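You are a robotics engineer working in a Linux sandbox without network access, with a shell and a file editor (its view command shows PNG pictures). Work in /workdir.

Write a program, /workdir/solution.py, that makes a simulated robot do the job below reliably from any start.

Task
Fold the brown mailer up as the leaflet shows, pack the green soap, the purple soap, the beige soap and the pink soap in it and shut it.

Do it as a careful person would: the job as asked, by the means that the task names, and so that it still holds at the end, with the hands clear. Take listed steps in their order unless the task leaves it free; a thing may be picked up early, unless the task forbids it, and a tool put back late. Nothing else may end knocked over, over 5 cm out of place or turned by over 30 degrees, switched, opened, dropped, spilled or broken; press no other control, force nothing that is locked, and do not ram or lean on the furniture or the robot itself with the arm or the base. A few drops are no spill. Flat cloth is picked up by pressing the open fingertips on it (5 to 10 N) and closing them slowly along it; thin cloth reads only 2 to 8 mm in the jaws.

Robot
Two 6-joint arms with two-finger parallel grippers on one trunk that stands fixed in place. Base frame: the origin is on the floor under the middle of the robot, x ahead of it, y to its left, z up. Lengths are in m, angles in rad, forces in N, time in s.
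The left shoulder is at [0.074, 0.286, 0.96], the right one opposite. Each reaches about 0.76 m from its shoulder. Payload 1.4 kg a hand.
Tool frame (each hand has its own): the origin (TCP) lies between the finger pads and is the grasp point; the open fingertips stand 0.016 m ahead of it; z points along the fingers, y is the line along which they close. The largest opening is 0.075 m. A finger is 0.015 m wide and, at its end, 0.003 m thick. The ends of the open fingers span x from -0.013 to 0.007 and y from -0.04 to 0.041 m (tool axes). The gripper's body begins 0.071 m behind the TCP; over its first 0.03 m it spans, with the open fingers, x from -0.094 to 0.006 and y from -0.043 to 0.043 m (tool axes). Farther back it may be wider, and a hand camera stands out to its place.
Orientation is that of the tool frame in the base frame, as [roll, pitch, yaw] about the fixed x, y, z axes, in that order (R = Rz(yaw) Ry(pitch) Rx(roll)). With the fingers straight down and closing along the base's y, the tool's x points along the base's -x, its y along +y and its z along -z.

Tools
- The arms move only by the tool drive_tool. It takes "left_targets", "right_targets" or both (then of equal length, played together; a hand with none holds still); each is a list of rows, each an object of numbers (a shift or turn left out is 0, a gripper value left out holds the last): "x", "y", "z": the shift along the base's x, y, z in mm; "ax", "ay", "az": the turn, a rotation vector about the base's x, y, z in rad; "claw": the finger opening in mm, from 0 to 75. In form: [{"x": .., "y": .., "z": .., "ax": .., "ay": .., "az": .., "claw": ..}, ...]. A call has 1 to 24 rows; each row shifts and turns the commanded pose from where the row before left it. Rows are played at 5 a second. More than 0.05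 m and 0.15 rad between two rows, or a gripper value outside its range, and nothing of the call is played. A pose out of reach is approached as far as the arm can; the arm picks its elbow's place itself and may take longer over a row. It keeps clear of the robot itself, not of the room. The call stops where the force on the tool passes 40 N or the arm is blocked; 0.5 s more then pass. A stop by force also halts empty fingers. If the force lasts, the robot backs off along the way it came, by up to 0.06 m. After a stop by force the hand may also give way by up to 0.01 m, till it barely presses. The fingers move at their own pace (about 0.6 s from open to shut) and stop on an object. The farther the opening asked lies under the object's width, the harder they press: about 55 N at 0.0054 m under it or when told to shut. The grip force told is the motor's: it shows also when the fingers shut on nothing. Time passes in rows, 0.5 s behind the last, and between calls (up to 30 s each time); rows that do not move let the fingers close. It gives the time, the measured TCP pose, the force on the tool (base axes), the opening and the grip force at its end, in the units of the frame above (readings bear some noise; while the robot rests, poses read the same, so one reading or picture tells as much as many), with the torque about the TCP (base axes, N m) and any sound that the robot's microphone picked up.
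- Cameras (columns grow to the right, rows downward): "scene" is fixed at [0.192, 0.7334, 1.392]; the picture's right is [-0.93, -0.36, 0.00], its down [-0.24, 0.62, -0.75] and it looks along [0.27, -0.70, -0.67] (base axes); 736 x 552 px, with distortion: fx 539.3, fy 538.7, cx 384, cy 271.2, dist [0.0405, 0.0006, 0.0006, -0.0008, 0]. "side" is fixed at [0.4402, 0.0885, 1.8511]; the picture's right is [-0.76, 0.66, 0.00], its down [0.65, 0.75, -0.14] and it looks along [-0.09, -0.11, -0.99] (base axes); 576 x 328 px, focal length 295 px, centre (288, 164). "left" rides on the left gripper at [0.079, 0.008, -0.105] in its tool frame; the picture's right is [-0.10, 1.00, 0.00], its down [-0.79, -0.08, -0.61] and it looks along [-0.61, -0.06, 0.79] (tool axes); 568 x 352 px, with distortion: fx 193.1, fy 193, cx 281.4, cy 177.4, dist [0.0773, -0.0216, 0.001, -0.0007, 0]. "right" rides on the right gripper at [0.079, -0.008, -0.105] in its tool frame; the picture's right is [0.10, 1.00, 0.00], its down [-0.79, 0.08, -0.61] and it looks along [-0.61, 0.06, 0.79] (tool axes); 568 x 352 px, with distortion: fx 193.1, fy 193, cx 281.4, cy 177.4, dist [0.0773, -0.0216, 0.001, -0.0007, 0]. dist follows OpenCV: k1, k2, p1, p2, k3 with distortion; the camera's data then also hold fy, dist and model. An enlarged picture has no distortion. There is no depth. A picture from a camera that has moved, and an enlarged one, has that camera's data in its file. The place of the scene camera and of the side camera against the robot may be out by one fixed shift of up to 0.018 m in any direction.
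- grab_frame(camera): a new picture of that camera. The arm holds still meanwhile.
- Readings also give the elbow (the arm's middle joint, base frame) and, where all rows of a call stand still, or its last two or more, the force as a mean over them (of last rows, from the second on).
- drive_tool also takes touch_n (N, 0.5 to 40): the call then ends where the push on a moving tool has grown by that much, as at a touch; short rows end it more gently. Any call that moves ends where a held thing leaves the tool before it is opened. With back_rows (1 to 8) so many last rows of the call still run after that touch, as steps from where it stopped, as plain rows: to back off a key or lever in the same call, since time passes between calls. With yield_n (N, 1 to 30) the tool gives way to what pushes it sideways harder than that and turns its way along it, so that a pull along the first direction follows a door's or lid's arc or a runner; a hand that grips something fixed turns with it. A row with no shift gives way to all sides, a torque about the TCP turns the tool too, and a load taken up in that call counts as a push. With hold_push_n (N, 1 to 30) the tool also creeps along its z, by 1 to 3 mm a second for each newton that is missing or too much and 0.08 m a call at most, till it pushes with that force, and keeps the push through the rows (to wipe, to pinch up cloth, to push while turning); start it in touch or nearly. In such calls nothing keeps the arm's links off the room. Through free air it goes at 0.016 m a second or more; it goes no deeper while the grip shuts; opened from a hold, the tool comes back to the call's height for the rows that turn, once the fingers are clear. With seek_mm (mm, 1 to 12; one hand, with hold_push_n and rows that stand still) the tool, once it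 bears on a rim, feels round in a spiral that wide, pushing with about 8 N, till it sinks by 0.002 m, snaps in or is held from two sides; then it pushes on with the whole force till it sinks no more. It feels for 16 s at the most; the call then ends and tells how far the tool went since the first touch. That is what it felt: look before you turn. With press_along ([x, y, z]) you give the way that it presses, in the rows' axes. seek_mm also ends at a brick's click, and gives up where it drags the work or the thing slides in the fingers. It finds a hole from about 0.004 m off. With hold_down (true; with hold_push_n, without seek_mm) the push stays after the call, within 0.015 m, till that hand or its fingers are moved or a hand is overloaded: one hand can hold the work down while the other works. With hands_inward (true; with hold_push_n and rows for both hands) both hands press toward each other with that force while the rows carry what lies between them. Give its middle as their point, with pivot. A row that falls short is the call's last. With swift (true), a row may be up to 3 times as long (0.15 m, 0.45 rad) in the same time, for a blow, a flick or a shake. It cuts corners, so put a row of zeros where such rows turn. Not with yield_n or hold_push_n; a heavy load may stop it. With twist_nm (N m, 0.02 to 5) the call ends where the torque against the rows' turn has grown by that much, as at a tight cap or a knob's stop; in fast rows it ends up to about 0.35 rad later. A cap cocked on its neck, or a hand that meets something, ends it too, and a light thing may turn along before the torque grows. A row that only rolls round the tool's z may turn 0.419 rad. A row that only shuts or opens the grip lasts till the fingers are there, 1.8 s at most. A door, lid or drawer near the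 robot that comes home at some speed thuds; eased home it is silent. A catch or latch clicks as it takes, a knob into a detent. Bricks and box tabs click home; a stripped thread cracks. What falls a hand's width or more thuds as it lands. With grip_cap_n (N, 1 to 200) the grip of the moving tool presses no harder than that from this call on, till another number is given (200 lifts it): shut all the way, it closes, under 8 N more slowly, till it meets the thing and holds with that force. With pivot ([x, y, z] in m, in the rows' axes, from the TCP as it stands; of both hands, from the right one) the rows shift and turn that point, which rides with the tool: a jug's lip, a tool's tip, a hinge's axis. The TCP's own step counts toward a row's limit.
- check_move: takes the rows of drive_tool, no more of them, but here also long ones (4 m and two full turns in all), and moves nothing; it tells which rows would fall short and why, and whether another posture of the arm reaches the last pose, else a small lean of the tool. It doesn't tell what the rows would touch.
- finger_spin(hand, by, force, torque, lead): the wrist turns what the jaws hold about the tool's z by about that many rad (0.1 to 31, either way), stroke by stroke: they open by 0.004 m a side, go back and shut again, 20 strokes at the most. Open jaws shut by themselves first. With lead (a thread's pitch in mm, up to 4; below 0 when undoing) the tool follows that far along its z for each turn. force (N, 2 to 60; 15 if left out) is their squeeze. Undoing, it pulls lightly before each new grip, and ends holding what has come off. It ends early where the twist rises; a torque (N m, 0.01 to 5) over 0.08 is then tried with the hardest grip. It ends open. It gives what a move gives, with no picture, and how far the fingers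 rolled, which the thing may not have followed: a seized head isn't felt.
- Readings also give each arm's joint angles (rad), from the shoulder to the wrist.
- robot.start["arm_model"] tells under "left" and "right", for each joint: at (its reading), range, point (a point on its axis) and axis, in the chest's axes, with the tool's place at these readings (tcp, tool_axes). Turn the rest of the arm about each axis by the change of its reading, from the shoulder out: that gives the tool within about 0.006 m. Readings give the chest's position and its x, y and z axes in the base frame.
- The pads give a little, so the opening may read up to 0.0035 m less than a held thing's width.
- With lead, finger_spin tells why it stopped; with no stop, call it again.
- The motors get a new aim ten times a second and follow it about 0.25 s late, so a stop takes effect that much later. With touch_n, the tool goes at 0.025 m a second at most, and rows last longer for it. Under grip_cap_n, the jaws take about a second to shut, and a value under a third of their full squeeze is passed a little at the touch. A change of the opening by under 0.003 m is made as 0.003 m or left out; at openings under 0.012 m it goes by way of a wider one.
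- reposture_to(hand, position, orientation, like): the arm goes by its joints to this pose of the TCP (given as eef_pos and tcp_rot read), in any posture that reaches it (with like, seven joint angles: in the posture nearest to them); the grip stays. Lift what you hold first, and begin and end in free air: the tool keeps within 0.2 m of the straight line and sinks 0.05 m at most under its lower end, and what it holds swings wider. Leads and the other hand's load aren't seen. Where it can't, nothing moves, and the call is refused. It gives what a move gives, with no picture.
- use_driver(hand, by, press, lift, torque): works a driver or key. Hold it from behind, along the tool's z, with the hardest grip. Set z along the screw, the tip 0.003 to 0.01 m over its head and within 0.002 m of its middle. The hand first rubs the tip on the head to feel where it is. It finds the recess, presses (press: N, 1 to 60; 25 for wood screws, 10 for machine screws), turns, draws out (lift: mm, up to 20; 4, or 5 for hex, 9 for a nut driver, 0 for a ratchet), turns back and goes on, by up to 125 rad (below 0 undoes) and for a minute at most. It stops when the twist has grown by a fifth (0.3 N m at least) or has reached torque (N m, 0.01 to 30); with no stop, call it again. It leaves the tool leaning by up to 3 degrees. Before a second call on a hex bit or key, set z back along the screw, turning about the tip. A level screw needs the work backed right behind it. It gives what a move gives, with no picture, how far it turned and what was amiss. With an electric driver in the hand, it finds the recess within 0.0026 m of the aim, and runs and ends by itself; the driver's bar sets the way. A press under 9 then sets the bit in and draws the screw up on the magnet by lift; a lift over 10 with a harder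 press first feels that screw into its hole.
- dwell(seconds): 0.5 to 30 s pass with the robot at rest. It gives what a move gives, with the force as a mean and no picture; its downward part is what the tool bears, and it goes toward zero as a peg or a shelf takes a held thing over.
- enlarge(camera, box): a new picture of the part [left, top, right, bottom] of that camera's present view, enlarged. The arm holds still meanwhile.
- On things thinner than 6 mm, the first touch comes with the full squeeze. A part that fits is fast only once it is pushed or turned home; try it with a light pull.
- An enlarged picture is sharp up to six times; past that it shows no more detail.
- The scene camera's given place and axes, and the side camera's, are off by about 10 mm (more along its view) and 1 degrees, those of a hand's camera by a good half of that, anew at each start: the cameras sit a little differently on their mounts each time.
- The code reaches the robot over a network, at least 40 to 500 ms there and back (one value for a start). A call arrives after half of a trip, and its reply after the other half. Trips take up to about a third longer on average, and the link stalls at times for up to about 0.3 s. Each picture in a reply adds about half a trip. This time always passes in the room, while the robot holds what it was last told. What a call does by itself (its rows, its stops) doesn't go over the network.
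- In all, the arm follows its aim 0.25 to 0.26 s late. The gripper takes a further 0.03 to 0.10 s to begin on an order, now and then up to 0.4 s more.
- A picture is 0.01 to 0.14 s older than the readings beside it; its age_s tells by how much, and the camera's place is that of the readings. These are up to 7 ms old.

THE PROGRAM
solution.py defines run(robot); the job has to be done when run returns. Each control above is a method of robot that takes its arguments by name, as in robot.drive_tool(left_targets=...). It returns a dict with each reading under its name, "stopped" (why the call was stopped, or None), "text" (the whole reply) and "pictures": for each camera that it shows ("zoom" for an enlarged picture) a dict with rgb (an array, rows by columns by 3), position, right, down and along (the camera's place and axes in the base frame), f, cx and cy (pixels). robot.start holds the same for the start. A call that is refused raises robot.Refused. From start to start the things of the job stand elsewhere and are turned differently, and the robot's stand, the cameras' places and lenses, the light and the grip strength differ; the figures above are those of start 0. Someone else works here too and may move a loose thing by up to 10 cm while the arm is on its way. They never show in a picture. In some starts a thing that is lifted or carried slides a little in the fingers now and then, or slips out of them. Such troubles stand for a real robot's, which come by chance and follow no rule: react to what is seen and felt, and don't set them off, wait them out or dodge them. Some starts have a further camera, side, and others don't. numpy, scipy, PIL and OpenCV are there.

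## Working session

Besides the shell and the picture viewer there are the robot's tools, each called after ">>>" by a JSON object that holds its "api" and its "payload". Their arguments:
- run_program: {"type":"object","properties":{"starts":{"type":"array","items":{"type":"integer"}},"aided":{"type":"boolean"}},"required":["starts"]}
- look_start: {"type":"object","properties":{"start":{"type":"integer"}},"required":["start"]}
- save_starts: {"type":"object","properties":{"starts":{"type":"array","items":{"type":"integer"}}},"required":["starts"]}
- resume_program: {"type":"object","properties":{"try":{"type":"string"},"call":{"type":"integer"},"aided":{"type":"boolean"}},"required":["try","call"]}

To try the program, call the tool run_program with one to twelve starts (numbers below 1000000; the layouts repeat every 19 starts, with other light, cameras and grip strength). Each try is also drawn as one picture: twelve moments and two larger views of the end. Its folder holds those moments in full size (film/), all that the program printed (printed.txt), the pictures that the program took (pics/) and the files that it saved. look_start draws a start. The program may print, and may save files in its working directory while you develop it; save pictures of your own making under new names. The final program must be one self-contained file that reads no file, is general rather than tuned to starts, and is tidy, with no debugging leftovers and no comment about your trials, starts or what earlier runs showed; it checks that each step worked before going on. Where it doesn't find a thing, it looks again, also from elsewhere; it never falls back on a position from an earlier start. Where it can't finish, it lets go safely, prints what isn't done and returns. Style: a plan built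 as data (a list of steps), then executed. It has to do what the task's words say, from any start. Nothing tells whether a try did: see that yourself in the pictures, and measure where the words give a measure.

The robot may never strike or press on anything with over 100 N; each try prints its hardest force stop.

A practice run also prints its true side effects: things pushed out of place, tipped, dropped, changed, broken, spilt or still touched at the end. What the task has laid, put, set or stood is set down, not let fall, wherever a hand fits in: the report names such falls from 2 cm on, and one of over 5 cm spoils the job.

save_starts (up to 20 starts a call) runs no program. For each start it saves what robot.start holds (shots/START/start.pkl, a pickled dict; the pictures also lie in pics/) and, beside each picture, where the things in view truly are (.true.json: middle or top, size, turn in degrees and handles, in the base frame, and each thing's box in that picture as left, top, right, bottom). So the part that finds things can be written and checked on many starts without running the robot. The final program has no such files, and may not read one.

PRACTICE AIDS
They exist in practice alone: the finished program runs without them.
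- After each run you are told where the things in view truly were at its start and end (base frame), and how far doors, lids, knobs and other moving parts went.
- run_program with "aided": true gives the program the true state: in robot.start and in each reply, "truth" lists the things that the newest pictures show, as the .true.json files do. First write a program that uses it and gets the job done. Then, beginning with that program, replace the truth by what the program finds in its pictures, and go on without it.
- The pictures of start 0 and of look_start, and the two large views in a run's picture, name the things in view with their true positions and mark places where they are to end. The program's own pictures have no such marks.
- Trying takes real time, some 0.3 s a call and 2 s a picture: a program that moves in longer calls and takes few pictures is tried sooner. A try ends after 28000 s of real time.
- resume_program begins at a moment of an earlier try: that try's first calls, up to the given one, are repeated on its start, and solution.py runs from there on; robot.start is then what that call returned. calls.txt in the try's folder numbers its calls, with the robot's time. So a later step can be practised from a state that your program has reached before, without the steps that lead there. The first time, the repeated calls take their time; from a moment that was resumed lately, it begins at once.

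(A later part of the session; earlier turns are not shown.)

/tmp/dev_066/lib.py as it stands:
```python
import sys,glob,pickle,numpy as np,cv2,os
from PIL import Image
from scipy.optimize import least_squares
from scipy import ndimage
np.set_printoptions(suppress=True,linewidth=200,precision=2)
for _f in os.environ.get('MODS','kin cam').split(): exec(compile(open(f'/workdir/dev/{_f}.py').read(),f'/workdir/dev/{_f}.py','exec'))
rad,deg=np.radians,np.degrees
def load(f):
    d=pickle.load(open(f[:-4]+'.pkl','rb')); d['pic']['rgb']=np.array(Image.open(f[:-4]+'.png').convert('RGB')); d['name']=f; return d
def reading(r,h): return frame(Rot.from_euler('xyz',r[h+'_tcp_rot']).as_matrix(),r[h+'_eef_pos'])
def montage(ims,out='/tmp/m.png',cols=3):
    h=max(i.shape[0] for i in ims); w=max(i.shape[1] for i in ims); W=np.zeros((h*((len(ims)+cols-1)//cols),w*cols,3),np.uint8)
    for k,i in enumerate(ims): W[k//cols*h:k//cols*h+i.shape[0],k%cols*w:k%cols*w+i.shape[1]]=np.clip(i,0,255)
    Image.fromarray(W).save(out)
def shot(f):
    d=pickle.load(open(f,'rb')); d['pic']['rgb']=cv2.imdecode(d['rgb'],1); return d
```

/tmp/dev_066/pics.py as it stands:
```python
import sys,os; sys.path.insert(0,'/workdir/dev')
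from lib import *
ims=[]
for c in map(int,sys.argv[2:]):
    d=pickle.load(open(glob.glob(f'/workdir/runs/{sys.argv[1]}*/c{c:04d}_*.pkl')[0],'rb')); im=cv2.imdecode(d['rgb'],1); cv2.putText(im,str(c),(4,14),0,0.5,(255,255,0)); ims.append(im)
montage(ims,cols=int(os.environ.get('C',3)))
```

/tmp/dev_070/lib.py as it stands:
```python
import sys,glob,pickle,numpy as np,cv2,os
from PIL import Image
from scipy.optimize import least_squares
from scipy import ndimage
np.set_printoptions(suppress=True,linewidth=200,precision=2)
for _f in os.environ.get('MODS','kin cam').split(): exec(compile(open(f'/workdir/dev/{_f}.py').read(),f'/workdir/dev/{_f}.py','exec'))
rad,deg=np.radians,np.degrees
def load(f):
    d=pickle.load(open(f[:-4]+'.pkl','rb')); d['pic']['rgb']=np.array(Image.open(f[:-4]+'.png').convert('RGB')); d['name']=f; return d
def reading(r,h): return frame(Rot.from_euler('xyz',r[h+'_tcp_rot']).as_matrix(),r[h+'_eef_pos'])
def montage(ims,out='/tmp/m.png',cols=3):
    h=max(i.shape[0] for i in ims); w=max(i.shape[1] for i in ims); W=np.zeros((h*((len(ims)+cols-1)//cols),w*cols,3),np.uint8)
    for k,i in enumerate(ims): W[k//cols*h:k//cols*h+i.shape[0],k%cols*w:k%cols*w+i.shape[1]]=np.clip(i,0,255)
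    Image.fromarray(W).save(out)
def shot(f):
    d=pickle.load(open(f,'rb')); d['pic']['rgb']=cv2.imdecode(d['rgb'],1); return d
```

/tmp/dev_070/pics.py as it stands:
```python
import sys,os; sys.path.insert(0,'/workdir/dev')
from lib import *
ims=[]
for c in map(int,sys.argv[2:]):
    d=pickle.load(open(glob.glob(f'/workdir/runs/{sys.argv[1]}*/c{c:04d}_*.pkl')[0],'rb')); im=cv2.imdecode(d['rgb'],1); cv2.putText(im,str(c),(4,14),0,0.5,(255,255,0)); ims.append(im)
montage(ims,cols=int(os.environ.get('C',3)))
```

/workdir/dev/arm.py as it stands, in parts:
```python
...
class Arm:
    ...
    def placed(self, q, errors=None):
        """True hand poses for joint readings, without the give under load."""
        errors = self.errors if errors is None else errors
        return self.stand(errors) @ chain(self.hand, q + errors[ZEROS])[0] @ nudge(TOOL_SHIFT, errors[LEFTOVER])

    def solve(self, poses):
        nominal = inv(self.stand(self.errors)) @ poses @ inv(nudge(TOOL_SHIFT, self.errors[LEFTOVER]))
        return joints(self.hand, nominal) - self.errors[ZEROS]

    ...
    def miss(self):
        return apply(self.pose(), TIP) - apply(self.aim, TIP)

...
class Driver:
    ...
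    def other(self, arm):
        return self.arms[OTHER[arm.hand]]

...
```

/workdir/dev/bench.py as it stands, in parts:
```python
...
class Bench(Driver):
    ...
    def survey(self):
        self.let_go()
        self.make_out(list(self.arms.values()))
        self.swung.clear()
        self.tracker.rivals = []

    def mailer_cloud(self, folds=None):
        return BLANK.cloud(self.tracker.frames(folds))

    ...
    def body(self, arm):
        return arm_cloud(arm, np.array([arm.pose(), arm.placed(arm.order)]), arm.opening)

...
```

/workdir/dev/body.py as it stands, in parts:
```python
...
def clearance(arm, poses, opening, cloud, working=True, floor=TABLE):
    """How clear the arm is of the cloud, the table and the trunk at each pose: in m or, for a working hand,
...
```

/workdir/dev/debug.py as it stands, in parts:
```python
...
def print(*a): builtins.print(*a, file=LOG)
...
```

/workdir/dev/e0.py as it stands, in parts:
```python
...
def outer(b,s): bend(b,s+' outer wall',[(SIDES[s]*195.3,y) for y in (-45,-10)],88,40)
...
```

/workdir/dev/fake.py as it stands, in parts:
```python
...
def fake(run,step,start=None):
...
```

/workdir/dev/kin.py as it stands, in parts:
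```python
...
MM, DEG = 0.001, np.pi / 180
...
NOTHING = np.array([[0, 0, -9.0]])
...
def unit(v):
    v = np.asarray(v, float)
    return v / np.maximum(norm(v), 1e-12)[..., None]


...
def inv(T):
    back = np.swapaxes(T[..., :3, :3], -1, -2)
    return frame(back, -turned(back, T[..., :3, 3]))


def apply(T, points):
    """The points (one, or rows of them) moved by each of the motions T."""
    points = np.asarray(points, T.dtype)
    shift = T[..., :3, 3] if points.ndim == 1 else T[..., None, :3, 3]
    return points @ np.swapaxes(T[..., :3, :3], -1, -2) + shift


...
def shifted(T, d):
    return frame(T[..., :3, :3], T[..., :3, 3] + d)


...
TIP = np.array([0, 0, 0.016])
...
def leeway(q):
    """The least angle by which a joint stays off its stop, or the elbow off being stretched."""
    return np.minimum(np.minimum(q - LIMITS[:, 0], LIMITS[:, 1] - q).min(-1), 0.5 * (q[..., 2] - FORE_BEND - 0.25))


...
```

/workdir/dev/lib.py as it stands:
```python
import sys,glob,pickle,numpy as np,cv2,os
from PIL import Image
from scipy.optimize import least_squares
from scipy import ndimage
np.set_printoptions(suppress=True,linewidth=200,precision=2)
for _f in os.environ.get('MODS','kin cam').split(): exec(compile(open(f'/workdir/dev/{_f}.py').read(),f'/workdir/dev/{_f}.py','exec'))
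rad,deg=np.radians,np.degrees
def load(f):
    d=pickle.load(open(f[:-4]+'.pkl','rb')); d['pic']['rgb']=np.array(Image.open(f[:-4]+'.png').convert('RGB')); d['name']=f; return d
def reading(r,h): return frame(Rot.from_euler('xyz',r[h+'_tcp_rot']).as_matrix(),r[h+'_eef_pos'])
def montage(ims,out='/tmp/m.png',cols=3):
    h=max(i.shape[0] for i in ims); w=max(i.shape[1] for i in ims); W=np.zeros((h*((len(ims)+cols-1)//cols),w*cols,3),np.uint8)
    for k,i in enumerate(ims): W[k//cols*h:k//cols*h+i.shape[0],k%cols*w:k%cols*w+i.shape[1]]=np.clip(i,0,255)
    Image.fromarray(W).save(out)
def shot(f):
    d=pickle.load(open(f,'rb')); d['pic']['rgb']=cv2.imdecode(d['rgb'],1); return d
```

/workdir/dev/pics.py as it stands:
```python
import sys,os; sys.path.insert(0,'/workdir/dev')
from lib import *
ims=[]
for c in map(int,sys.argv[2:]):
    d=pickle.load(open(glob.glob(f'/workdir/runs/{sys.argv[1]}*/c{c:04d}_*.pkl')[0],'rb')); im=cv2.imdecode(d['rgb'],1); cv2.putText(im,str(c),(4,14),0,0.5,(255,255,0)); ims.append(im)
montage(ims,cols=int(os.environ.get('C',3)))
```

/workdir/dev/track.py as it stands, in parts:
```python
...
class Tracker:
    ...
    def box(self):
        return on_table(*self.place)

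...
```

View /tmp/m.png

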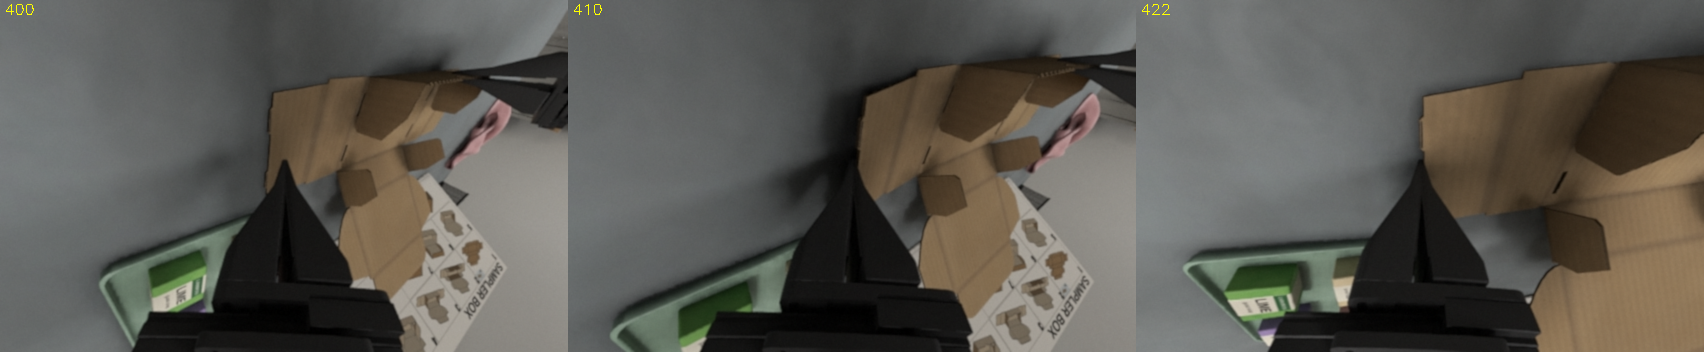

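```bash
cd /workdir; ls runs/081_start1 | grep -v pkl; ls dev/old; grep -l "outer_wall" runs/*/solution.py runs/*/*.py dev/old/* 2>/dev/null | head -50; for f in runs/0[6-8]*/log.txt; do grep -H -A12 "outer wall$" $f | grep -E "bend at|set miss|bent holder" | sed 's/  */ /g; s/\[ /[/g; s/runs.//; s/.log.txt//; s/_start/_/' | cut -c1-150; done | tail -90
```

```text
calls.txt
film
film.png
log.txt
pics
printed.txt
solution.py
bench_054.py
bench_press.py
drv.py
drv2.py
e1.py
e2.py
e3.py
e4.py
e5.py
e6.py
e7.py
e8.py
kin.py
skills_054.py
skills_press.py
skills_press2.py
track_edges.py
runs/067_start11/solution.py
runs/067_start13/solution.py
runs/068_start0/solution.py
runs/068_start13/solution.py
runs/068_start7/solution.py
runs/069_start13/solution.py
runs/070_start0/solution.py
runs/070_start13/solution.py
runs/071_start0/solution.py
runs/071_start1/solution.py
runs/071_start10/solution.py
runs/071_start11/solution.py
runs/071_start13/solution.py
runs/071_start16/solution.py
runs/071_start2/solution.py
runs/071_start5/solution.py
runs/072_start0/solution.py
runs/072_start1/solution.py
runs/072_start10/solution.py
runs/072_start13/solution.py
runs/072_start2/solution.py
runs/072_start5/solution.py
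runs/073_start0/solution.py
runs/074_start0/solution.py
runs/074_start1/solution.py
runs/074_start10/solution.py
runs/074_start11/solution.py
runs/074_start13/solution.py
runs/074_start5/solution.py
runs/075_start13/solution.py
runs/076_start13/solution.py
runs/077_start1/solution.py
runs/078_start13/solution.py
runs/079_start13/solution.py
runs/080_start13/solution.py
runs/081_start0/solution.py
runs/081_start1/solution.py
runs/081_start10/solution.py
runs/081_start11/solution.py
runs/081_start13/solution.py
runs/081_start16/solution.py
runs/081_start2/solution.py
runs/081_start5/solution.py
runs/067_start11/solution.py
runs/067_start13/solution.py
runs/068_start0/solution.py
runs/068_start13/solution.py
runs/068_start7/solution.py
runs/069_start13/solution.py
runs/070_start0/solution.py
074_0- c609 . set miss[-1. 0.4 -2.1] tip[-131.1 -49.1 12.4] w0.0 g42 F[2 2 1] low=0(25) M(410,91,1,-99,0)
074_0- c617 . bent holder[4.3 0.4 -0. ] tip[-94.7 -39.2 43.2] w0.0 g42 F[-1 -1 1] lbe=87(88) lfe=84(89) low=51(88) M(413,89,0,-101,0)
074_1- c380 bend at[408 120 -111] r s-0.1 z[0 6 -8] x[9 3 2] | hold l s2.1 z[5 1 -8] x[-8 0 -5]
074_1- c402 . set miss[-2.3 -0.6 -5.4] tip[133.8 -55.1 5.7] w0.0 g38 F[1 0 1] row=0(14) M(414,126,0,-110,0)
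074_1- c425 bend at[407 124 -109] r s-0.1 z[-2 5 -8] x[9 4 0] | hold l s2.4 z[4 0 -9] x[-9 0 -4]
074_1- c447 . set miss[1. -1.3 -2.3] tip[132.8 -51.7 9. ] w0.0 g39 F[-1 1 0] row=5(22)
074_1- c455 . bent holder[3.1 -5.7 -0. ] tip[110.6 -40.3 42.3] w0.0 g40 F[-2 5 -3] rfe=84(86) row=51(61) M(423,126,1,-105,1)
074_1- c470 bend at[418 123 -107] r s0.5 z[-5 5 -7] x[8 5 -3] | hold l s2.8 z[1 1 -10] x[-10 0 -1]
074_1- c488 . set miss[-0.2 -1.3 -1.8] tip[137. -51.1 4.2] w0.0 g37 F[2 -1 1]
074_1- c495 . bent holder[0.5 0.1 -0. ] tip[98.8 -41.5 41.4] w0.0 g37 F[-2 4 -1] rbe=87(88) rfe=84(89) row=51(88)
074_1- c510 bend at[421 124 -107] l s3.1 z[3 8 -5] x[9 -4 0] | hold r s3.0 z[-2 1 -10] x[10 0 -2]
074_1- c531 . set miss[-1.9 2.7 -5.5] tip[-132.4 -50.1 8.9] w0.0 g39 F[3 5 -3] low=0(20) M(430,129,1,-106,1)
074_1- c539 . bent holder[2.4 3.7 0. ] tip[-98.8 -41.5 41.6] w0.0 g39 F[0 -1 0] lfe=80(89) low=51(86) M(431,126,1,-107,1)
074_10- c418 bend at[401 146 -103] r s-0.2 z[-2 5 -8] x[9 4 0] | hold l s2.8 z[4 1 -9] x[-9 0 -4]
074_10- c439 . set miss[0.8 -1.4 -0.8] tip[129.9 -51.5 11.7] w0.0 g44 F[0 -1 4] row=0(18) M(408,143,2,-102,1)
074_10- c447 . bent holder[12.1 1.6 -0. ] tip[96. -36.2 37.7] w0.0 g45 F[-2 5 0] fw=84(81) row=51(71) M(421,149,0,-100,0)
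074_10- c462 bend at[417 148 -101] l s2.7 z[3 8 -5] x[9 -4 0] | hold r s3.0 z[-2 1 -10] x[10 0 -2]
074_10- c483 . set miss[-0.6 1.5 -2. ] tip[-131.7 -47.8 11.7] w0.0 g43 F[2 3 -1] low=0(26) M(423,154,1,-101,1)
074_10- c491 . bent holder[-1. 6.8 0. ] tip[-102.9 -41.9 43.6] w0.0 g44 F[0 1 1] lfe=81(88) low=51(83)
074_11- c437 bend at[392 52 -92] r s0.3 z[-5 5 -7] x[8 5 -3] | hold l s3.0 z[1 1 -10] x[-10 0 -1]
074_11- c459 . set miss[-2.7 -2.2 -2.8] tip[134.3 -57.2 7.1] w0.0 g44 F[-1 1 -2] row=0(12)
074_11- c482 bend at[397 52 -90] l s-0.4 z[0 6 -8] x[-9 3 2] | hold r s2.5 z[-5 1 -8] x[8 0 -5]
074_11- c503 . set miss[-1.4 -0.6 -3.5] tip[-130.4 -55. 7.9] w0.0 g44 F[1 -3 5] M(396,52,0,-91,0)
074_11- c511 . bent holder[3.1 1. -0. ] tip[-111.3 -45.3 38.5] w0.0 g44 F[-1 2 -4] low=51(-0)
074_11- c526 bend at[402 53 -91] l s1.4 z[2 5 -8] x[10 -1 2] | hold r s2.9 z[-3 1 -9] x[10 0 -3]
074_11- c547 . set miss[-3.2 2.3 -3.6] tip[-135.6 -56.2 7.5] w0.0 g44 F[-3 -3 2]
074_11- c555 . bent holder[1. -1.5 -0. ] tip[-95. -40.8 43.4] w0.0 g44 F[-3 -4 4] low=51(1)
074_11- c569 bend at[400 52 -90] l s0.7 z[2 5 -8] x[10 -1 2] | hold r s2.2 z[-3 1 -9] x[10 0 -3]
074_11- c590 . set miss[-4.8 2.1 -5.3] tip[-135. -58. 5.6] w0.0 g40 F[1 1 -4]
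074_11- c598 . bent holder[1.6 -3.8 -0. ] tip[-92.9 -37.3 47.1] w0.0 g41 F[-1 -1 1] lfe=81(84) low=51(-0)
074_11- c612 bend at[398 50 -91] l s0.0 z[2 5 -8] x[10 -1 2] | hold r s1.9 z[-5 1 -9] x[9 0 -5]
074_11- c633 . set miss[-3.2 1.7 -3. ] tip[-134.9 -56.1 8.1] w0.0 g44 F[-3 -4 5]
074_11- c641 . bent holder[-0.3 0.4 -0. ] tip[-96.3 -40.6 46.2] w0.0 g44 F[-3 -3 2] low=51(-0)
074_11- c655 bend at[398 50 -91] l s-0.5 z[2 5 -8] x[-9 4 0] | hold r s1.2 z[-5 1 -9] x[9 0 -5]
074_11- c675 . set miss[-1.5 -1.7 -1.3] tip[-129.1 -54.9 10.5] w0.0 g41 F[0 0 1] fw=85(83) low=0(15) M(399,50,1,-92,0)
074_11- c683 . bent holder[3.2 0.6 -0. ] tip[-110.7 -51.3 32.3] w0.0 g42 F[0 6 -8] low=51(0)
074_13- c458 bend at[438 151 -100] r s0.9 z[-5 5 -7] x[8 5 -3] | hold l s3.0 z[2 0 -10] x[10 0 2]
074_13- c479 . set miss[-3.3 -4.6 -8.3] tip[135.4 -54. 2.2] w0.0 g42 F[-4 4 -3] rfe=84(-15) low=0(5) M(448,148,8,-100,5)
074_13- c487 . bent holder[10.8 3.9 0. ] tip[80.3 -38.3 24.9] w0.0 g42 F[-5 5 1] rfe=84(28) row=51(2) low=0(2) M(460,160,3,-96,2)
074_13- c498 bend at[449 157 -100] r s0.5 z[-3 7 -7] x[9 4 0] | hold l s2.9 z[3 0 -10] x[-10 0 -3]
074_13- c520 . set miss[-2.6 0.7 -9.1] tip[129.4 -53.5 2.9] w0.0 g42 F[-2 3 -2] rfe=84(4) rwtT=0(1) M(460,157,3,-99,2)
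074_13- c528 . bent holder[4.5 -0.5 0. ] tip[103.1 -38.4 43.1] w0.0 g42 F[-1 1 0] rfe=84(48) row=51(2)
074_13- c543 bend at[454 157 -100] r s0.3 z[0 6 -8] x[7 6 4] | hold l s2.5 z[5 0 -9] x[-9 0 -5]
074_13- c566 . set miss[-0.2 4.5 -3.9] tip[124.8 -55. 7.3] w0.0 g41 F[0 2 -2]
074_13- c574 . bent holder[2.5 0.9 -0. ] tip[98.9 -43.7 44.1] w0.0 g40 F[0 3 -3] rfe=84(40) row=51(3)
074_13- c589 bend at[455 158 -100] r s0.7 z[-6 6 -5] x[8 5 -3] | hold l s2.8 z[-1 0 -10] x[-10 0 1]
074_13- c612 . set miss[-4.7 -3.3 -7.2] tip[135. -51.7 3.4] w0.0 g40 F[-2 2 -1] rfe=84(18) rwtT=0(1) M(466,158,3,-100,2)
074_13- c620 . bent holder[9.4 5.6 0. ] tip[76.3 -40.8 35.5] w0.0 g40 F[-6 6 0] fw=89(87) rfe=84(31) row=51(2) M(479,168,2,-96,1)
074_13- c655 bend at[428 101 -99] r s0.5 z[-5 5 -7] x[8 5 -3] | hold l s2.7 z[4 0 -9] x[-9 0 -4]
074_13- c678 . set miss[-3.9 2.2 -2. ] tip[127.7 -55.2 9.7] w0.0 g42 F[-2 3 -1] fw=87(90) M(438,104,4,-98,2)
074_5- c404 bend at[480 145 -62] r s2.0 z[3 7 -7] x[-10 1 -3] | hold l s1.3 z[8 0 -6] x[-6 0 -8]
074_5- c425 . set miss[-4.6 -3.6 -7.5] tip[131.2 -57.7 3.2] w0.0 g38 F[0 -5 5] M(479,150,0,-62,0)
074_5- c433 . bent holder[-2.7 -0. 0. ] tip[94.6 -54.3 38.6] w0.0 g39 F[1 -7 6] row=51(0)
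074_5- c447 bend at[480 149 -62] r s1.4 z[3 7 -7] x[-10 1 -3] | hold l s1.3 z[6 0 -8] x[-8 0 -6]
074_5- c465 bend at[522 123 -61] r s1.3 z[0 7 -7] x[-9 -3 -3] | hold l s3.0 z[1 0 -10] x[-10 0 -1]
074_5- c486 . set miss[-5.4 -5.4 -9. ] tip[131.2 -57. 3.1] w0.0 g34 F[1 -4 4] row=0(14)
074_5- c494 . bent holder[-0.7 -2.9 -0. ] tip[97.1 -42.6 43.7] w0.0 g34 F[1 -7 6] row=51(10) M(522,126,0,-59,0)
074_5- c508 bend at[522 122 -60] r s1.2 z[3 7 -7] x[-8 -2 -5] | hold l s2.3 z[5 0 -8] x[-8 0 -5]
074_5- c528 . set miss[-3.7 -2. -5.3] tip[130.7 -56.8 4.9] w0.0 g35 F[1 -8 10] row=10(14)
074_5- c536 . bent holder[-2.6 -1.2 -0. ] tip[97. -51.6 40.6] w0.0 g35 F[0 -8 9] row=51(12)
074_5- c550 bend at[522 123 -60] r s0.6 z[3 7 -7] x[-8 -2 -5] | hold l s2.1 z[7 0 -7] x[-7 0 -7]
074_5- c570 . set miss[-1.9 -2.6 -2.2] tip[132.6 -55.7 7.9] w0.0 g38 F[-1 1 -2] row=11(18) M(521,128,0,-59,0)
081_0- c428 bend at[392 96 -88] r s3.3 z[-5 2 -8] x[-4 -9 0] | hold l s2.9 z[0 1 -10] x[-10 0 0]
081_0- c447 . set miss[-0. 1.8 -0.6] tip[183.7 -45. 15. ] w0.0 g42 F[1 0 3] row=0(13) rwtT=1(7) riw=0(6)
081_0- c473 bend at[391 95 -87] l s3.5 z[9 0 -5] x[0 -10 0] | hold r s3.0 z[-1 1 -10] x[10 0 -1]
081_0- c494 . set miss[1.6 1.3 -0.6] tip[-178.2 -7.7 20.8] w0.0 g38 F[4 0 0] low=1(10) lwtT=0(7) liw=0(6) M(381,85,0,-88,0)
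081_1- c409 bend at[382 114 -101] r s3.1 z[-4 0 -9] x[-6 -7 3] | hold l s2.9 z[1 1 -10] x[-10 0 -1]
081_1- c428 . set miss[-1.9 0.7 -3.4] tip[189. -45.6 12.1] w0.0 g40 F[-1 0 3] row=0(10) rwtT=0(7) riw=0(6) M(385,119,0,-100,0)
081_1- c457 bend at[378 118 -100] r s2.9 z[-7 0 -7] x[0 -10 0] | hold l s3.1 z[1 1 -10] x[10 0 1]
081_1- c470 . set miss[0.2 0.1 0.6] tip[179.5 -9.3 17.8] w0.0 g36 F[-4 1 -3]
081_10- c391 bend at[392 135 -103] r s3.1 z[-6 0 -8] x[0 -10 0] | hold l s3.1 z[1 1 -10] x[10 0 1]
081_10- c410 . set miss[1.9 -3.2 -2.2] tip[184.8 -6.9 14.2] w0.0 g40 F[-3 0 1] row=0(5) rwtT=-1(5) riw=0(4) M(391,146,0,-101,0)
081_11- c376 bend at[410 63 -92] r s3.3 z[-5 2 -8] x[-4 -9 0] | hold l s3.0 z[1 1 -10] x[-10 0 -1]
081_11- c397 . set miss[0.1 -0. -0.6] tip[185.2 -44.4 16. ] w0.0 g44 F[-2 1 -1] row=0(13) rwtT=0(7) riw=0(6) M(405,59,0,-91,0)
081_11- c423 bend at[409 60 -92] l s3.7 z[9 0 -5] x[0 -10 0] | hold r s3.0 z[-1 1 -10] x[10 0 -1]
081_11- c444 . set miss[3.5 0.9 -1.4] tip[-177.3 -40.8 20.6] w0.0 g44 F[4 1 -1] low=0(10) lwtT=0(7) liw=0(6) M(399,50,0,-93,0)
081_13- c459 bend at[448 171 -100] r s3.8 z[-9 0 -5] x[0 -10 0] | hold l s3.1 z[1 0 -10] x[10 0 1]
081_13- c479 . set miss[1.1 0.4 -0.8] tip[175.1 -43.5 19.6] w0.0 g42 F[-3 0 2] row=0(12) rwtT=0(8) riw=0(7)
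081_13- c504 bend at[449 172 -99] l s3.7 z[6 6 -5] x[7 -7 0] | hold r s2.9 z[-4 0 -9] x[9 0 -4]
081_13- c524 . set miss[-1. -0.4 -0.6] tip[-180.2 -45.6 16.8] w0.0 g42 F[1 2 -2] low=1(11) lwtT=0(5) liw=0(4) M(459,174,0,-99,0)
081_16- c374 bend at[422 173 -73] r s3.3 z[-5 2 -8] x[-4 -9 0] | hold l s3.0 z[0 1 -10] x[-10 0 0]
081_16- c395 . set miss[1.2 -1.4 2.3] tip[186.6 -44. 18.2] w0.0 g41 F[-1 0 -1] row=0(11) rwtT=1(6) riw=0(5) M(411,178,0,-72,0)
081_16- c440 bend at[421 53 -93] l s3.8 z[8 3 -5] x[4 -9 0] | hold r s3.0 z[-1 1 -10] x[10 0 -1]
081_16- c461 . set miss[1.3 0. -0.5] tip[-177.8 -43.8 19.7] w0.0 g42 F[2 2 -1] low=0(13) lwtT=0(7) liw=0(6)
081_5- c401 bend at[420 126 -114] r s2.8 z[-4 0 -9] x[-3 -9 2] | hold l s3.1 z[1 0 -10] x[10 0 1]
081_5- c420 . set miss[-4.7 -3.3 -3. ] tip[192.4 -13.5 12.3] w0.0 g38 F[-1 -1 2] row=0(4) rwtT=0(7) riw=0(6) M(414,133,0,-115,0)
081_5- c453 bend at[440 176 -113] r s3.3 z[-9 0 -5] x[0 10 0] | hold l s3.0 z[5 0 -9] x[9 0 5]
081_5- c474 . set miss[-1.6 -2.6 -3.8] tip[178.1 -9.7 17.8] w0.0 g38 F[3 -2 5] row=1(8) rwtT=0(13) riw=0(6) M(439,180,1,-113,0)
081_5- c519 bend at[421 97 -94] l s3.8 z[8 3 -5] x[4 -9 0] | hold r s3.0 z[-2 0 -10] x[10 0 -2]
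081_5- c539 . set miss[0.6 -0.1 -0.3] tip[-177.3 -43.9 19.8] w0.0 g38 F[0 -1 1] low=0(7) lwtT=0(10) liw=0(9) M(425,102,2,-94,1)
```

```bash
cd /workdir; cat > /tmp/a.py <<'E'
import sys; sys.path.insert(0,'/workdir/dev')
from fake import *
for st,sn in ((1,14),(10,12)):
    b=fake('081',sn,st); print(st,b.tracker.place*[1e3,1e3,1/DEG],b.tracker.folds/DEG)
    for h,a in b.arms.items():
        T=inv(b.tracker.box())@a.aim; o=b.other(a)
        print(h,apply(T,TIP)/MM,T[:3,2],'claw',a.claw,'leeway',leeway(a.solve(a.aim)),'lead',a.lead,'anchor',a.anchor,'gap mailer',clearance(a,a.aim[None],a.claw,b.mailer_cloud(),False)/MM,'things',clearance(a,a.aim[None],a.claw,b.things,False)/MM,'other',clearance(a,a.aim[None],a.claw,b.body(o),False,0)/MM,'none',clearance(a,a.aim[None],a.claw,NOTHING,False)/MM, 'pose-aim',a.miss()/MM)
E
python3 /tmp/a.py; python3 dev/pics.py 081_start1 428 440 457 466 470 482
```

```text
1 [375.9 118.8 -99.6] [ 0.  85.4 38.2 -0.8 -0.7 86.8 84.4 50.7  0.   0.   0.  86.9 81.8  0.5  0.4  0.   0. ]
left [-342.5  -90.4  203.6] [-0.1  0.2 -1. ] claw 0.07 leeway 0.5423516973958167 lead None anchor None gap mailer [40.] things [136.8] other [136.8] none [136.8] pose-aim [-3.1 -0.1 -2.5]
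right [168.4  -9.5  63.2] [-0.7  0.  -0.7] claw 0.0 leeway 0.763005434844084 lead None anchor None gap mailer [20.8] things [40.] other [66.7] none [65.7] pose-aim [-0.8 -1.8  4. ]
10 [ 396.2  133.6 -102.6] [ 0.  85.1 39.6 -0.  -1.6 86.6 84.4 50.7 -0.8  0.   0.  86.7 82.   0.   0.   0.3  0. ]
left [-318.5 -124.6  203.6] [-0.1  0.2 -1. ] claw 0.07 leeway 0.5562518494609887 lead None anchor None gap mailer [40.] things [136.8] other [136.8] none [136.8] pose-aim [-2.8 -0.4 -3.4]
right [170.9  -9.5  62.5] [-0.6 -0.  -0.8] claw 0.0 leeway 0.8164306092926079 lead None anchor None gap mailer [20.1] things [40.] other [85.2] none [64.6] pose-aim [-0.5 -1.7  3.9]
```

View /tmp/m.png

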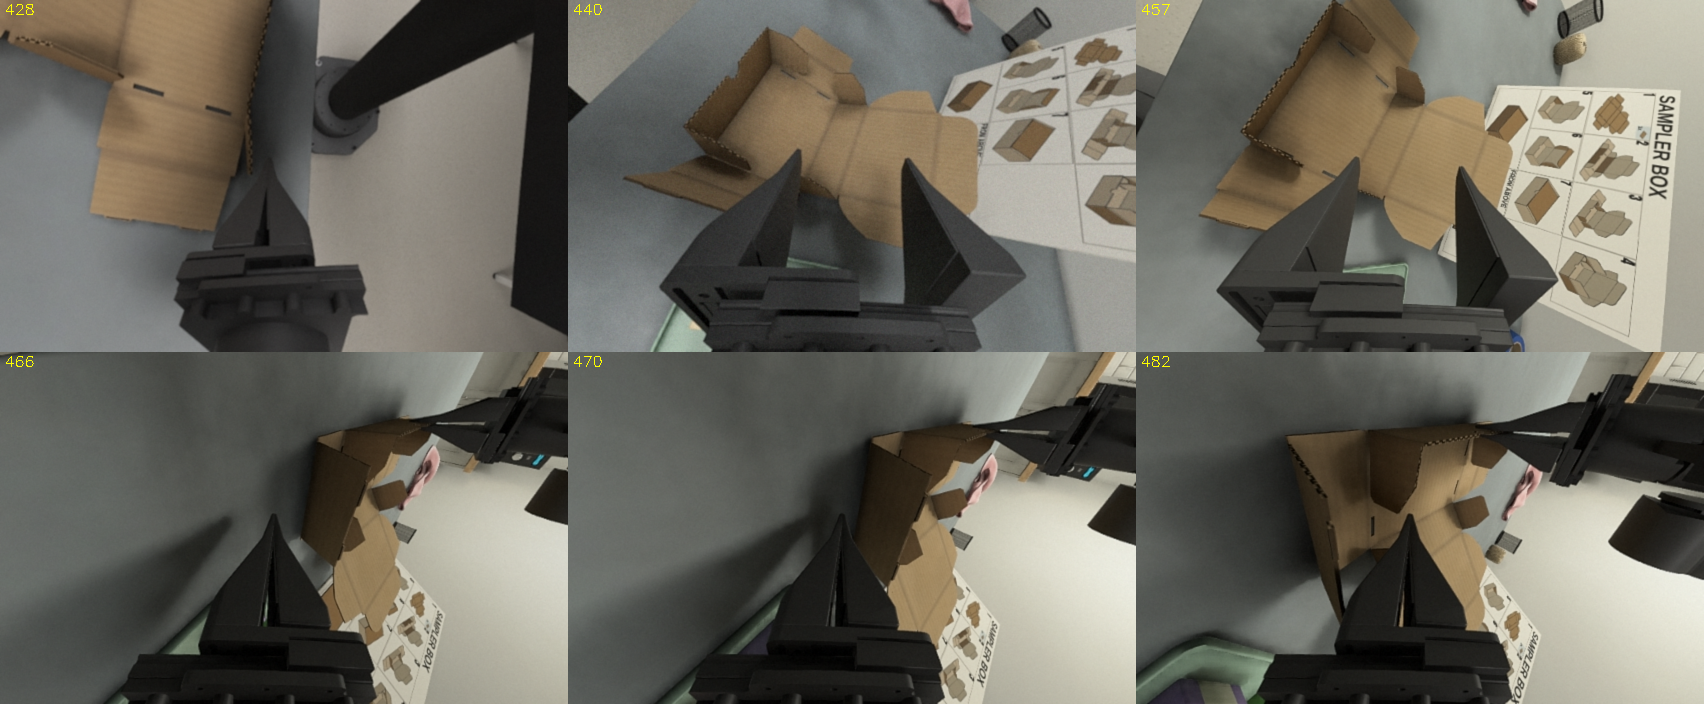

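```bash
cd /workdir; sed -i 's#{sys.argv\[1\]}\*/c#{sys.argv[1]}/c#' dev/pics.py; cat dev/pack.py; cat > /tmp/a.py <<'E'
import sys; sys.path.insert(0,'/workdir/dev')
from fake import *
import lib
R0=lib.route
def route(arm,goal,opening,things,other):
    t0=time.time(); print(arm.hand,'from',arm.solve(arm.aim),'to',arm.solve(goal),goal[:3,3],'gap',clearance(arm,goal[None],opening,things,False),clearance(arm,goal[None],opening,other,False,0))
    try: return R0(arm,goal,opening,things,other)
    finally: print(time.time()-t0)
lib.route=route
for st,sn in ((1,14),(10,12)):
    b=fake('081',sn,st)
    try: b.survey()
    except Trouble as e: print(e)
E
python3 /tmp/a.py
```

```text
# ---------------------------------------------------------------- packing

class Slot(NamedTuple):
    """A soap's place in the mailer, where the fingertips lie on it (mm), and the leans that keep the hand off the lid."""

    place: tuple
    tips: tuple
    leans: tuple


class Load(NamedTuple):
    """A soap in a hand; its poses are turned so that the fingers close along their x."""

    name: str
    turn: float
    held: np.ndarray
    origin: np.ndarray
    goal: np.ndarray    # where it is to lie, if not in the mailer


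SLOTS = dict(zip(SOAP_TINTS, [Slot((x, 26, 11), (0, -11, 0), (39, 42)) for x in (-32, 32)]
                 + [Slot((x, -19, 11), (0, -5, -2), (21, 18, 24)) for x in (-32, 32)]))
SOAP_GRIP, SOAP_ROOM, SOAP_SQUEEZE, SOAP_LET_GO = 20, 14 * MM, 8 * MM, 6 * MM
SOAP_VIEWPOINTS = np.array([(0.3, 0, -0.9), (0.4, 0.6, -0.7), (0.4, -0.6, -0.7), (0.75, 0, -0.65)])


def span(turn):
    return np.abs(rot(EZ * turn) @ SOAP)[0]


class Packer(Worker):
    """The ways in which the hands find the soaps and put them in the mailer."""

    def note_soaps(self, sight, name):
        """Take this soap's place from the picture, and those of the others on the tray that aren't known yet."""
        self.soaps[name] = pose = find_soap(sight, name, self.soaps[name])
        if pose is not None and np.all(np.abs(apply(inv(self.tracker.box()), pose[:3, 3])[:2]) < (0.055, 0.04)):
            self.packed.add(name)
        for other in (other for other, known in self.soaps.items() if known is None and other != name):
            pose = find_soap(sight, other, None)
            if pose is not None and norm(MAP[self.tray] - pose[:3, 3]).min() < 0.03:
                self.soaps[other] = pose

    def seek(self, name):
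        """Look for the soap where it was last, then on the tray, in the mailer and between the two."""
        box, tray, last = self.tracker.box(), MAP[self.tray].mean(0), self.soaps[name]
        for way in SOAP_VIEWPOINTS:
            for target in ([] if last is None else [last[:3, 3]]) + [tray, box[:3, 3], (tray + box[:3, 3]) / 2]:
                inside = norm(target - box[:3, 3]) < 0.07
                sight = self.sight(self.watch(list(self.arms.values()), target, way + inside * (0.6 * box[:3, 1] - EZ), 0.24))
                self.tracker.update([sight])
                self.note_soaps(sight, name)
                if self.soaps[name] is not None:
                    return
        raise Trouble(f"the {name} is nowhere to be seen")

    def putting(self, name, goal, held):
        """Tool poses that take the soap, so held, from above its goal down onto it."""
        if goal is None:
            x, y, z = SLOTS[name].place
            way = self.tracker.box() @ frame(p=np.array([(x, -25, 80), (x, y - 6, z + 22), (x, y - 5, z + 4), (x, y, z)]) * MM)
        else:
            way = shifted(goal, np.outer([60, 22, 4, 0], EZ) * MM)
        return [pose @ inv(held) for pose in way]

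    def moving(self, name, turn, tips, leans, goal=None, origin=None):
        """The stroke that takes the soap, with the fingertips at this place on it, and sets it down."""
        def course(turns):
            local = frame(turns, np.array(tips) * MM - turns @ TIP)
            taken = (self.soaps[name] if origin is None else origin) @ frame(rot(EZ * turn)) @ local
            return [shifted(taken, 0.055 * EZ), taken, *self.putting(name, goal, inv(local))], -turns[..., 2, 2]
        turns = np.array([rot(EX * lean * DEG) @ axes(-EZ, -EY) for lean in leans])
        scenes = [self.mailer_cloud()] * 3 + [NOTHING] * 3
        return Stroke(course, turns, scenes, [span(turn) + SOAP_ROOM] * 2 + [span(turn)] * 4, (name, turn, goal), takes=self.soaps[name][:3, 3])

    def packing(self, name):
        """Pick the soap up, in a grip that also suits its place in the mailer."""
        return Job([self.moving(name, turn, *SLOTS[name][1:]) for turn in (0, np.pi)], self.take)

    def shifting(self, name):
        """Pick the soap up, to lay it where it is or on a free part of the tray, turned so that it can be packed from there."""
        others = [pose[:3, 3] for each, pose in self.soaps.items() if pose is not None and each != name] + [NOTHING[0]]
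        free = without(MAP[ndimage.binary_erosion(self.tray, iterations=8)] * [1, 1, 0] + ON_TRAY * EZ, others, 0.07)
        arm, goals = self.arms["right" if MAP[self.tray][:, 1].mean() < 0.1 else "left"], []
        for place in [*free[np.argsort(norm(free - SHOULDER[arm.hand] - 0.39 * EX))[:1]], self.soaps[name][:3, 3]]:
            outward = np.arctan2(*(place - SHOULDER[arm.hand])[1::-1]) - np.pi / 2
            for aside in range(-60, 61, 15):
                goal = frame(rot(EZ * (outward + aside * DEG)), place)
                if again := self.best(arm, [self.moving(name, 0, *SLOTS[name][1:], goal, goal)]):
                    goals.append((again.score, goal))
        goals = [goal for _, goal in sorted(goals, key=lambda each: -each[0])]
        return Job([self.moving(name, turn * DEG, (0, 0, -2), range(0, 49, 6), goal @ frame(rot(EZ * (turn + end) * DEG)))
                    for goal in goals[:4] for turn in (0, 90, 180, 270) for end in (0, 180)], self.take)

    def take(self, work):
        arm, (name, turn, goal) = work.arm, work.stroke.about
        self.travel(arm, work.poses()[0], span(turn) + SOAP_ROOM)
        for _ in range(3):
            self.soaps[name], _ = fit_soap(self.sight(arm), name, self.soaps[name], NEARBY)
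            if self.soaps[name] is None:
                raise Trouble(f"the {name} isn't where it was")
            off = norm(work.poses()[0][:3, 3] - arm.aim[:3, 3])
            self.move(arm, work.poses()[0], settle=1, within=2 * MM)
            if off < 8 * MM:
                break
        taken, origin, arm.lead = work.poses()[1], self.soaps[name] @ frame(rot(EZ * turn)), np.zeros(3)
        self.move(arm, shifted(taken, 0.022 * EZ), pace=0.01, settle=1, within=2 * MM)
        self.move(arm, taken, pace=0.008, settle=1)
        self.probe(arm, f'at soap miss{arm.miss() / MM}')
        for _ in range(2):
            self.set_claw(arm, span(turn) - SOAP_SQUEEZE, grip_cap_n=SOAP_GRIP)
        self.soaps[name] = None
        if abs(arm.opening + MM - span(turn)) > 4 * MM:
            self.set_claw(arm, span(turn) + SOAP_ROOM)
            raise Trouble(f"the fingers missed the {name}")
        arm.load = Load(name, turn, inv(taken) @ origin, origin, goal)
        self.leave(arm, shifted(taken, 0.07 * EZ))

    def put(self, arm):
        """Carry the held soap to its goal, see how it sits in the fingers, and set it down."""
        name, turn, held, _, goal = arm.load
        self.travel(arm, self.putting(name, goal, held)[0], arm.claw)
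        sight = self.look(arm) if goal is None else self.sight(arm)
        if arm.opening < span(turn) - 5 * MM:
            arm.load = None
            raise Trouble(f"the {name} has slipped out")
        sight.hidden[:], expected = 0, arm.pose() @ held
        seen, _ = fit_soap(sight, name, expected @ frame(rot(-EZ * turn)), IN_HAND)
        slid = 0 if seen is None else seen[:3, 3] - expected[:3, 3]
        print('   slid', None if seen is None else (self.tracker.box()[:3, :3].T @ slid / MM, rotvec((inv(expected) @ seen)[:3, :3]) / DEG))
        poses = shifted(np.array(self.putting(name, goal, held)), -slid)
        self.move(arm, poses[0], settle=1, within=2 * MM)
        self.move(arm, poses[1], pace=0.01, settle=2, within=2 * MM)
        self.move(arm, poses[2:], [0 * EZ, -3 * EZ], pace=0.005)
        self.probe(arm, f'put miss{arm.miss() / MM}')
        if arm.miss()[2] > 9 * MM:
            self.move(arm, poses[1::-1])
            raise Trouble(f"something is in the way of the {name}")
        self.set_claw(arm, span(turn) + SOAP_LET_GO)
        arm.load, self.soaps[name] = None, shifted(poses[-1], slid) @ held @ frame(rot(-EZ * turn))
        self.move(arm, poses[1::-1])
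        self.tracker.doubt(3 * MM)

    def pack(self, station, name):
        """Take the soap a step on its way into the mailer, and see where it lies then."""
        if not any(arm.load for arm in self.arms.values()):
            if self.soaps[name] is None:
                return self.seek(name)
            try:
                self.work(station, lambda: self.packing(name))
            except OutOfReach:
                self.work(None, lambda: self.shifting(name))
        self.put(next(arm for arm in self.arms.values() if arm.load))
        self.seek(name)

    def recover(self):
        if self.tray is not None:
            self.survey()

    def retire(self):
        """Set down what is still held, and take the hands away."""
        for arm in self.arms.values():
            with contextlib.suppress(Trouble, self.robot.Refused):
                self.let_go()
                if arm.load:
                    arm.load = arm.load._replace(goal=arm.load.origin)
                    self.put(arm)
                self.park(arm)
right from [ 0.4  0.5  2.3 -0.2  0.7  0.7] to [0.3 0.7 1.8 0.1 0.9 1.7] [0.4 0.  0.9] gap [0.] [0.3]
10.492380619049072
left from [0.5 0.1 1.8 1.  0.  0.5] to [0.5 0.1 1.8 1.  0.  0.5] [0.3 0.5 1. ] gap [0.] [0.1]
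0.018736600875854492
right from [ 0.4  0.5  2.3 -0.2  0.7  0.7] to [0.3 0.7 1.8 0.1 0.9 1.7] [0.4 0.  0.9] gap [0.] [0.3]
9.99914264678955
no free way for the right hand
right from [0.5 0.5 2.1 0.1 0.5 0.8] to [0.3 0.8 1.7 0.2 1.  1.9] [0.5 0.  0.9] gap [0.] [0.3]
10.24551773071289
left from [ 0.5  0.1  1.8  1.  -0.   0.5] to [ 0.5  0.1  1.8  1.  -0.   0.5] [0.3 0.5 1. ] gap [0.] [0.1]
0.020214319229125977
right from [0.5 0.5 2.1 0.1 0.5 0.8] to [0.3 0.8 1.7 0.2 1.  1.9] [0.5 0.  0.9] gap [0.] [0.3]
11.03804612159729
no free way for the right hand
```

```bash
cd /workdir; cat > /tmp/a.py <<'E'
import sys; sys.path.insert(0,'/workdir/dev')
from fake import *
import lib
def route(arm,goal,opening,things,other):
    print(arm.hand,'from',arm.solve(arm.aim),'to',arm.solve(goal),apply(inv(b.tracker.box())@goal,TIP)/MM)
    qs=np.linspace(arm.solve(arm.aim),arm.solve(goal),12); at=arm.placed(qs)
    print(clearance(arm,at,opening,things,False)/MM,clearance(arm,at,opening,b.things,False)/MM,clearance(arm,at,opening,other,False,0)/MM)
    raise ValueError
lib.route=route
for st,sn in ((1,14),(10,12)):
    b=fake('081',sn,st)
    try: b.survey()
    except ValueError as e: pass
E
python3 /tmp/a.py
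```

```text
right from [ 0.4  0.5  2.3 -0.2  0.7  0.7] to [0.3 0.7 1.8 0.1 0.9 1.7] [ 89.8  79.9 141.9]
[20.8  8.9  0.   2.   8.2 16.4 23.7 30.5 38.5 40.  40.  40. ] [40. 40. 40. 40. 40. 40. 40. 40. 40. 40. 40. 40.] [ 66.7  81.   97.3 114.7 132.9 152.  171.5 191.6 212.  232.2 243.  254.3]
right from [0.5 0.5 2.1 0.1 0.5 0.8] to [0.3 0.8 1.7 0.2 1.  1.9] [ 87.3  79.5 144.5]
[20.1  6.3  0.   4.9 11.5 19.9 26.8 35.8 40.  40.  40.  40. ] [40. 40. 40. 40. 40. 40. 40. 40. 40. 40. 40. 40.] [ 85.2  99.9 116.3 133.3 150.9 169.6 188.8 208.4 228.1 247.2 258.1 269.5]
```

```bash
cd /workdir; cat > /tmp/a.py <<'E'
import sys; sys.path.insert(0,'/workdir/dev')
from fake import *
import lib
def route(arm,goal,opening,things,other):
    for d in ([0,0,1],[0,-1,1],[0,-1,0],-arm.aim[:3,2],[1,0,0],[-1,0,0]):
        at=shifted(arm.aim,np.outer(np.arange(12)*0.008,unit(d)))
        print(d,clearance(arm,at,opening,things,False)/MM, leeway(arm.solve(at)).min())
    print(arm.placed(arm.solve(arm.aim))-arm.aim, len(things))
    raise ValueError
lib.route=route
for st,sn in ((1,14),):
    b=fake('081',sn,st)
    try: b.survey()
    except ValueError as e: pass
E
python3 /tmp/a.py
```

```text
[0, 0, 1] [20.8 16.1 11.7 11.5 16.1 21.9 28.1 34.9 40.  40.  40.  40. ] 0.763005434844084
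[0, -1, 1] [20.8 20.9 23.3 28.1 33.8 40.  40.  40.  40.  40.  40.  40. ] 0.7606541734172185
[0, -1, 0] [20.8 26.3 33.  40.  40.  40.  40.  40.  40.  40.  40.  40. ] 0.7363695909050874
[-0.1 -0.7  0.7] [20.8 22.4 24.5 28.7 34.3 40.  40.  40.  40.  40.  40.  40. ] 0.7415548047719072
[1, 0, 0] [20.8 18.4 18.1 17.1 16.  14.6 14.  12.6 12.  11.5 15.6 22.4] 0.6887759140086054
[-1, 0, 0] [20.8 20.9 22.8 22.8 24.3 25.3 26.  20.9 16.  13.  12.6 12.6] 0.3963940262179433
[[ 0. -0.  0. -0.]
 [-0. -0. -0.  0.]
 [-0. -0.  0.  0.]
 [ 0.  0.  0.  0.]] 4734
```

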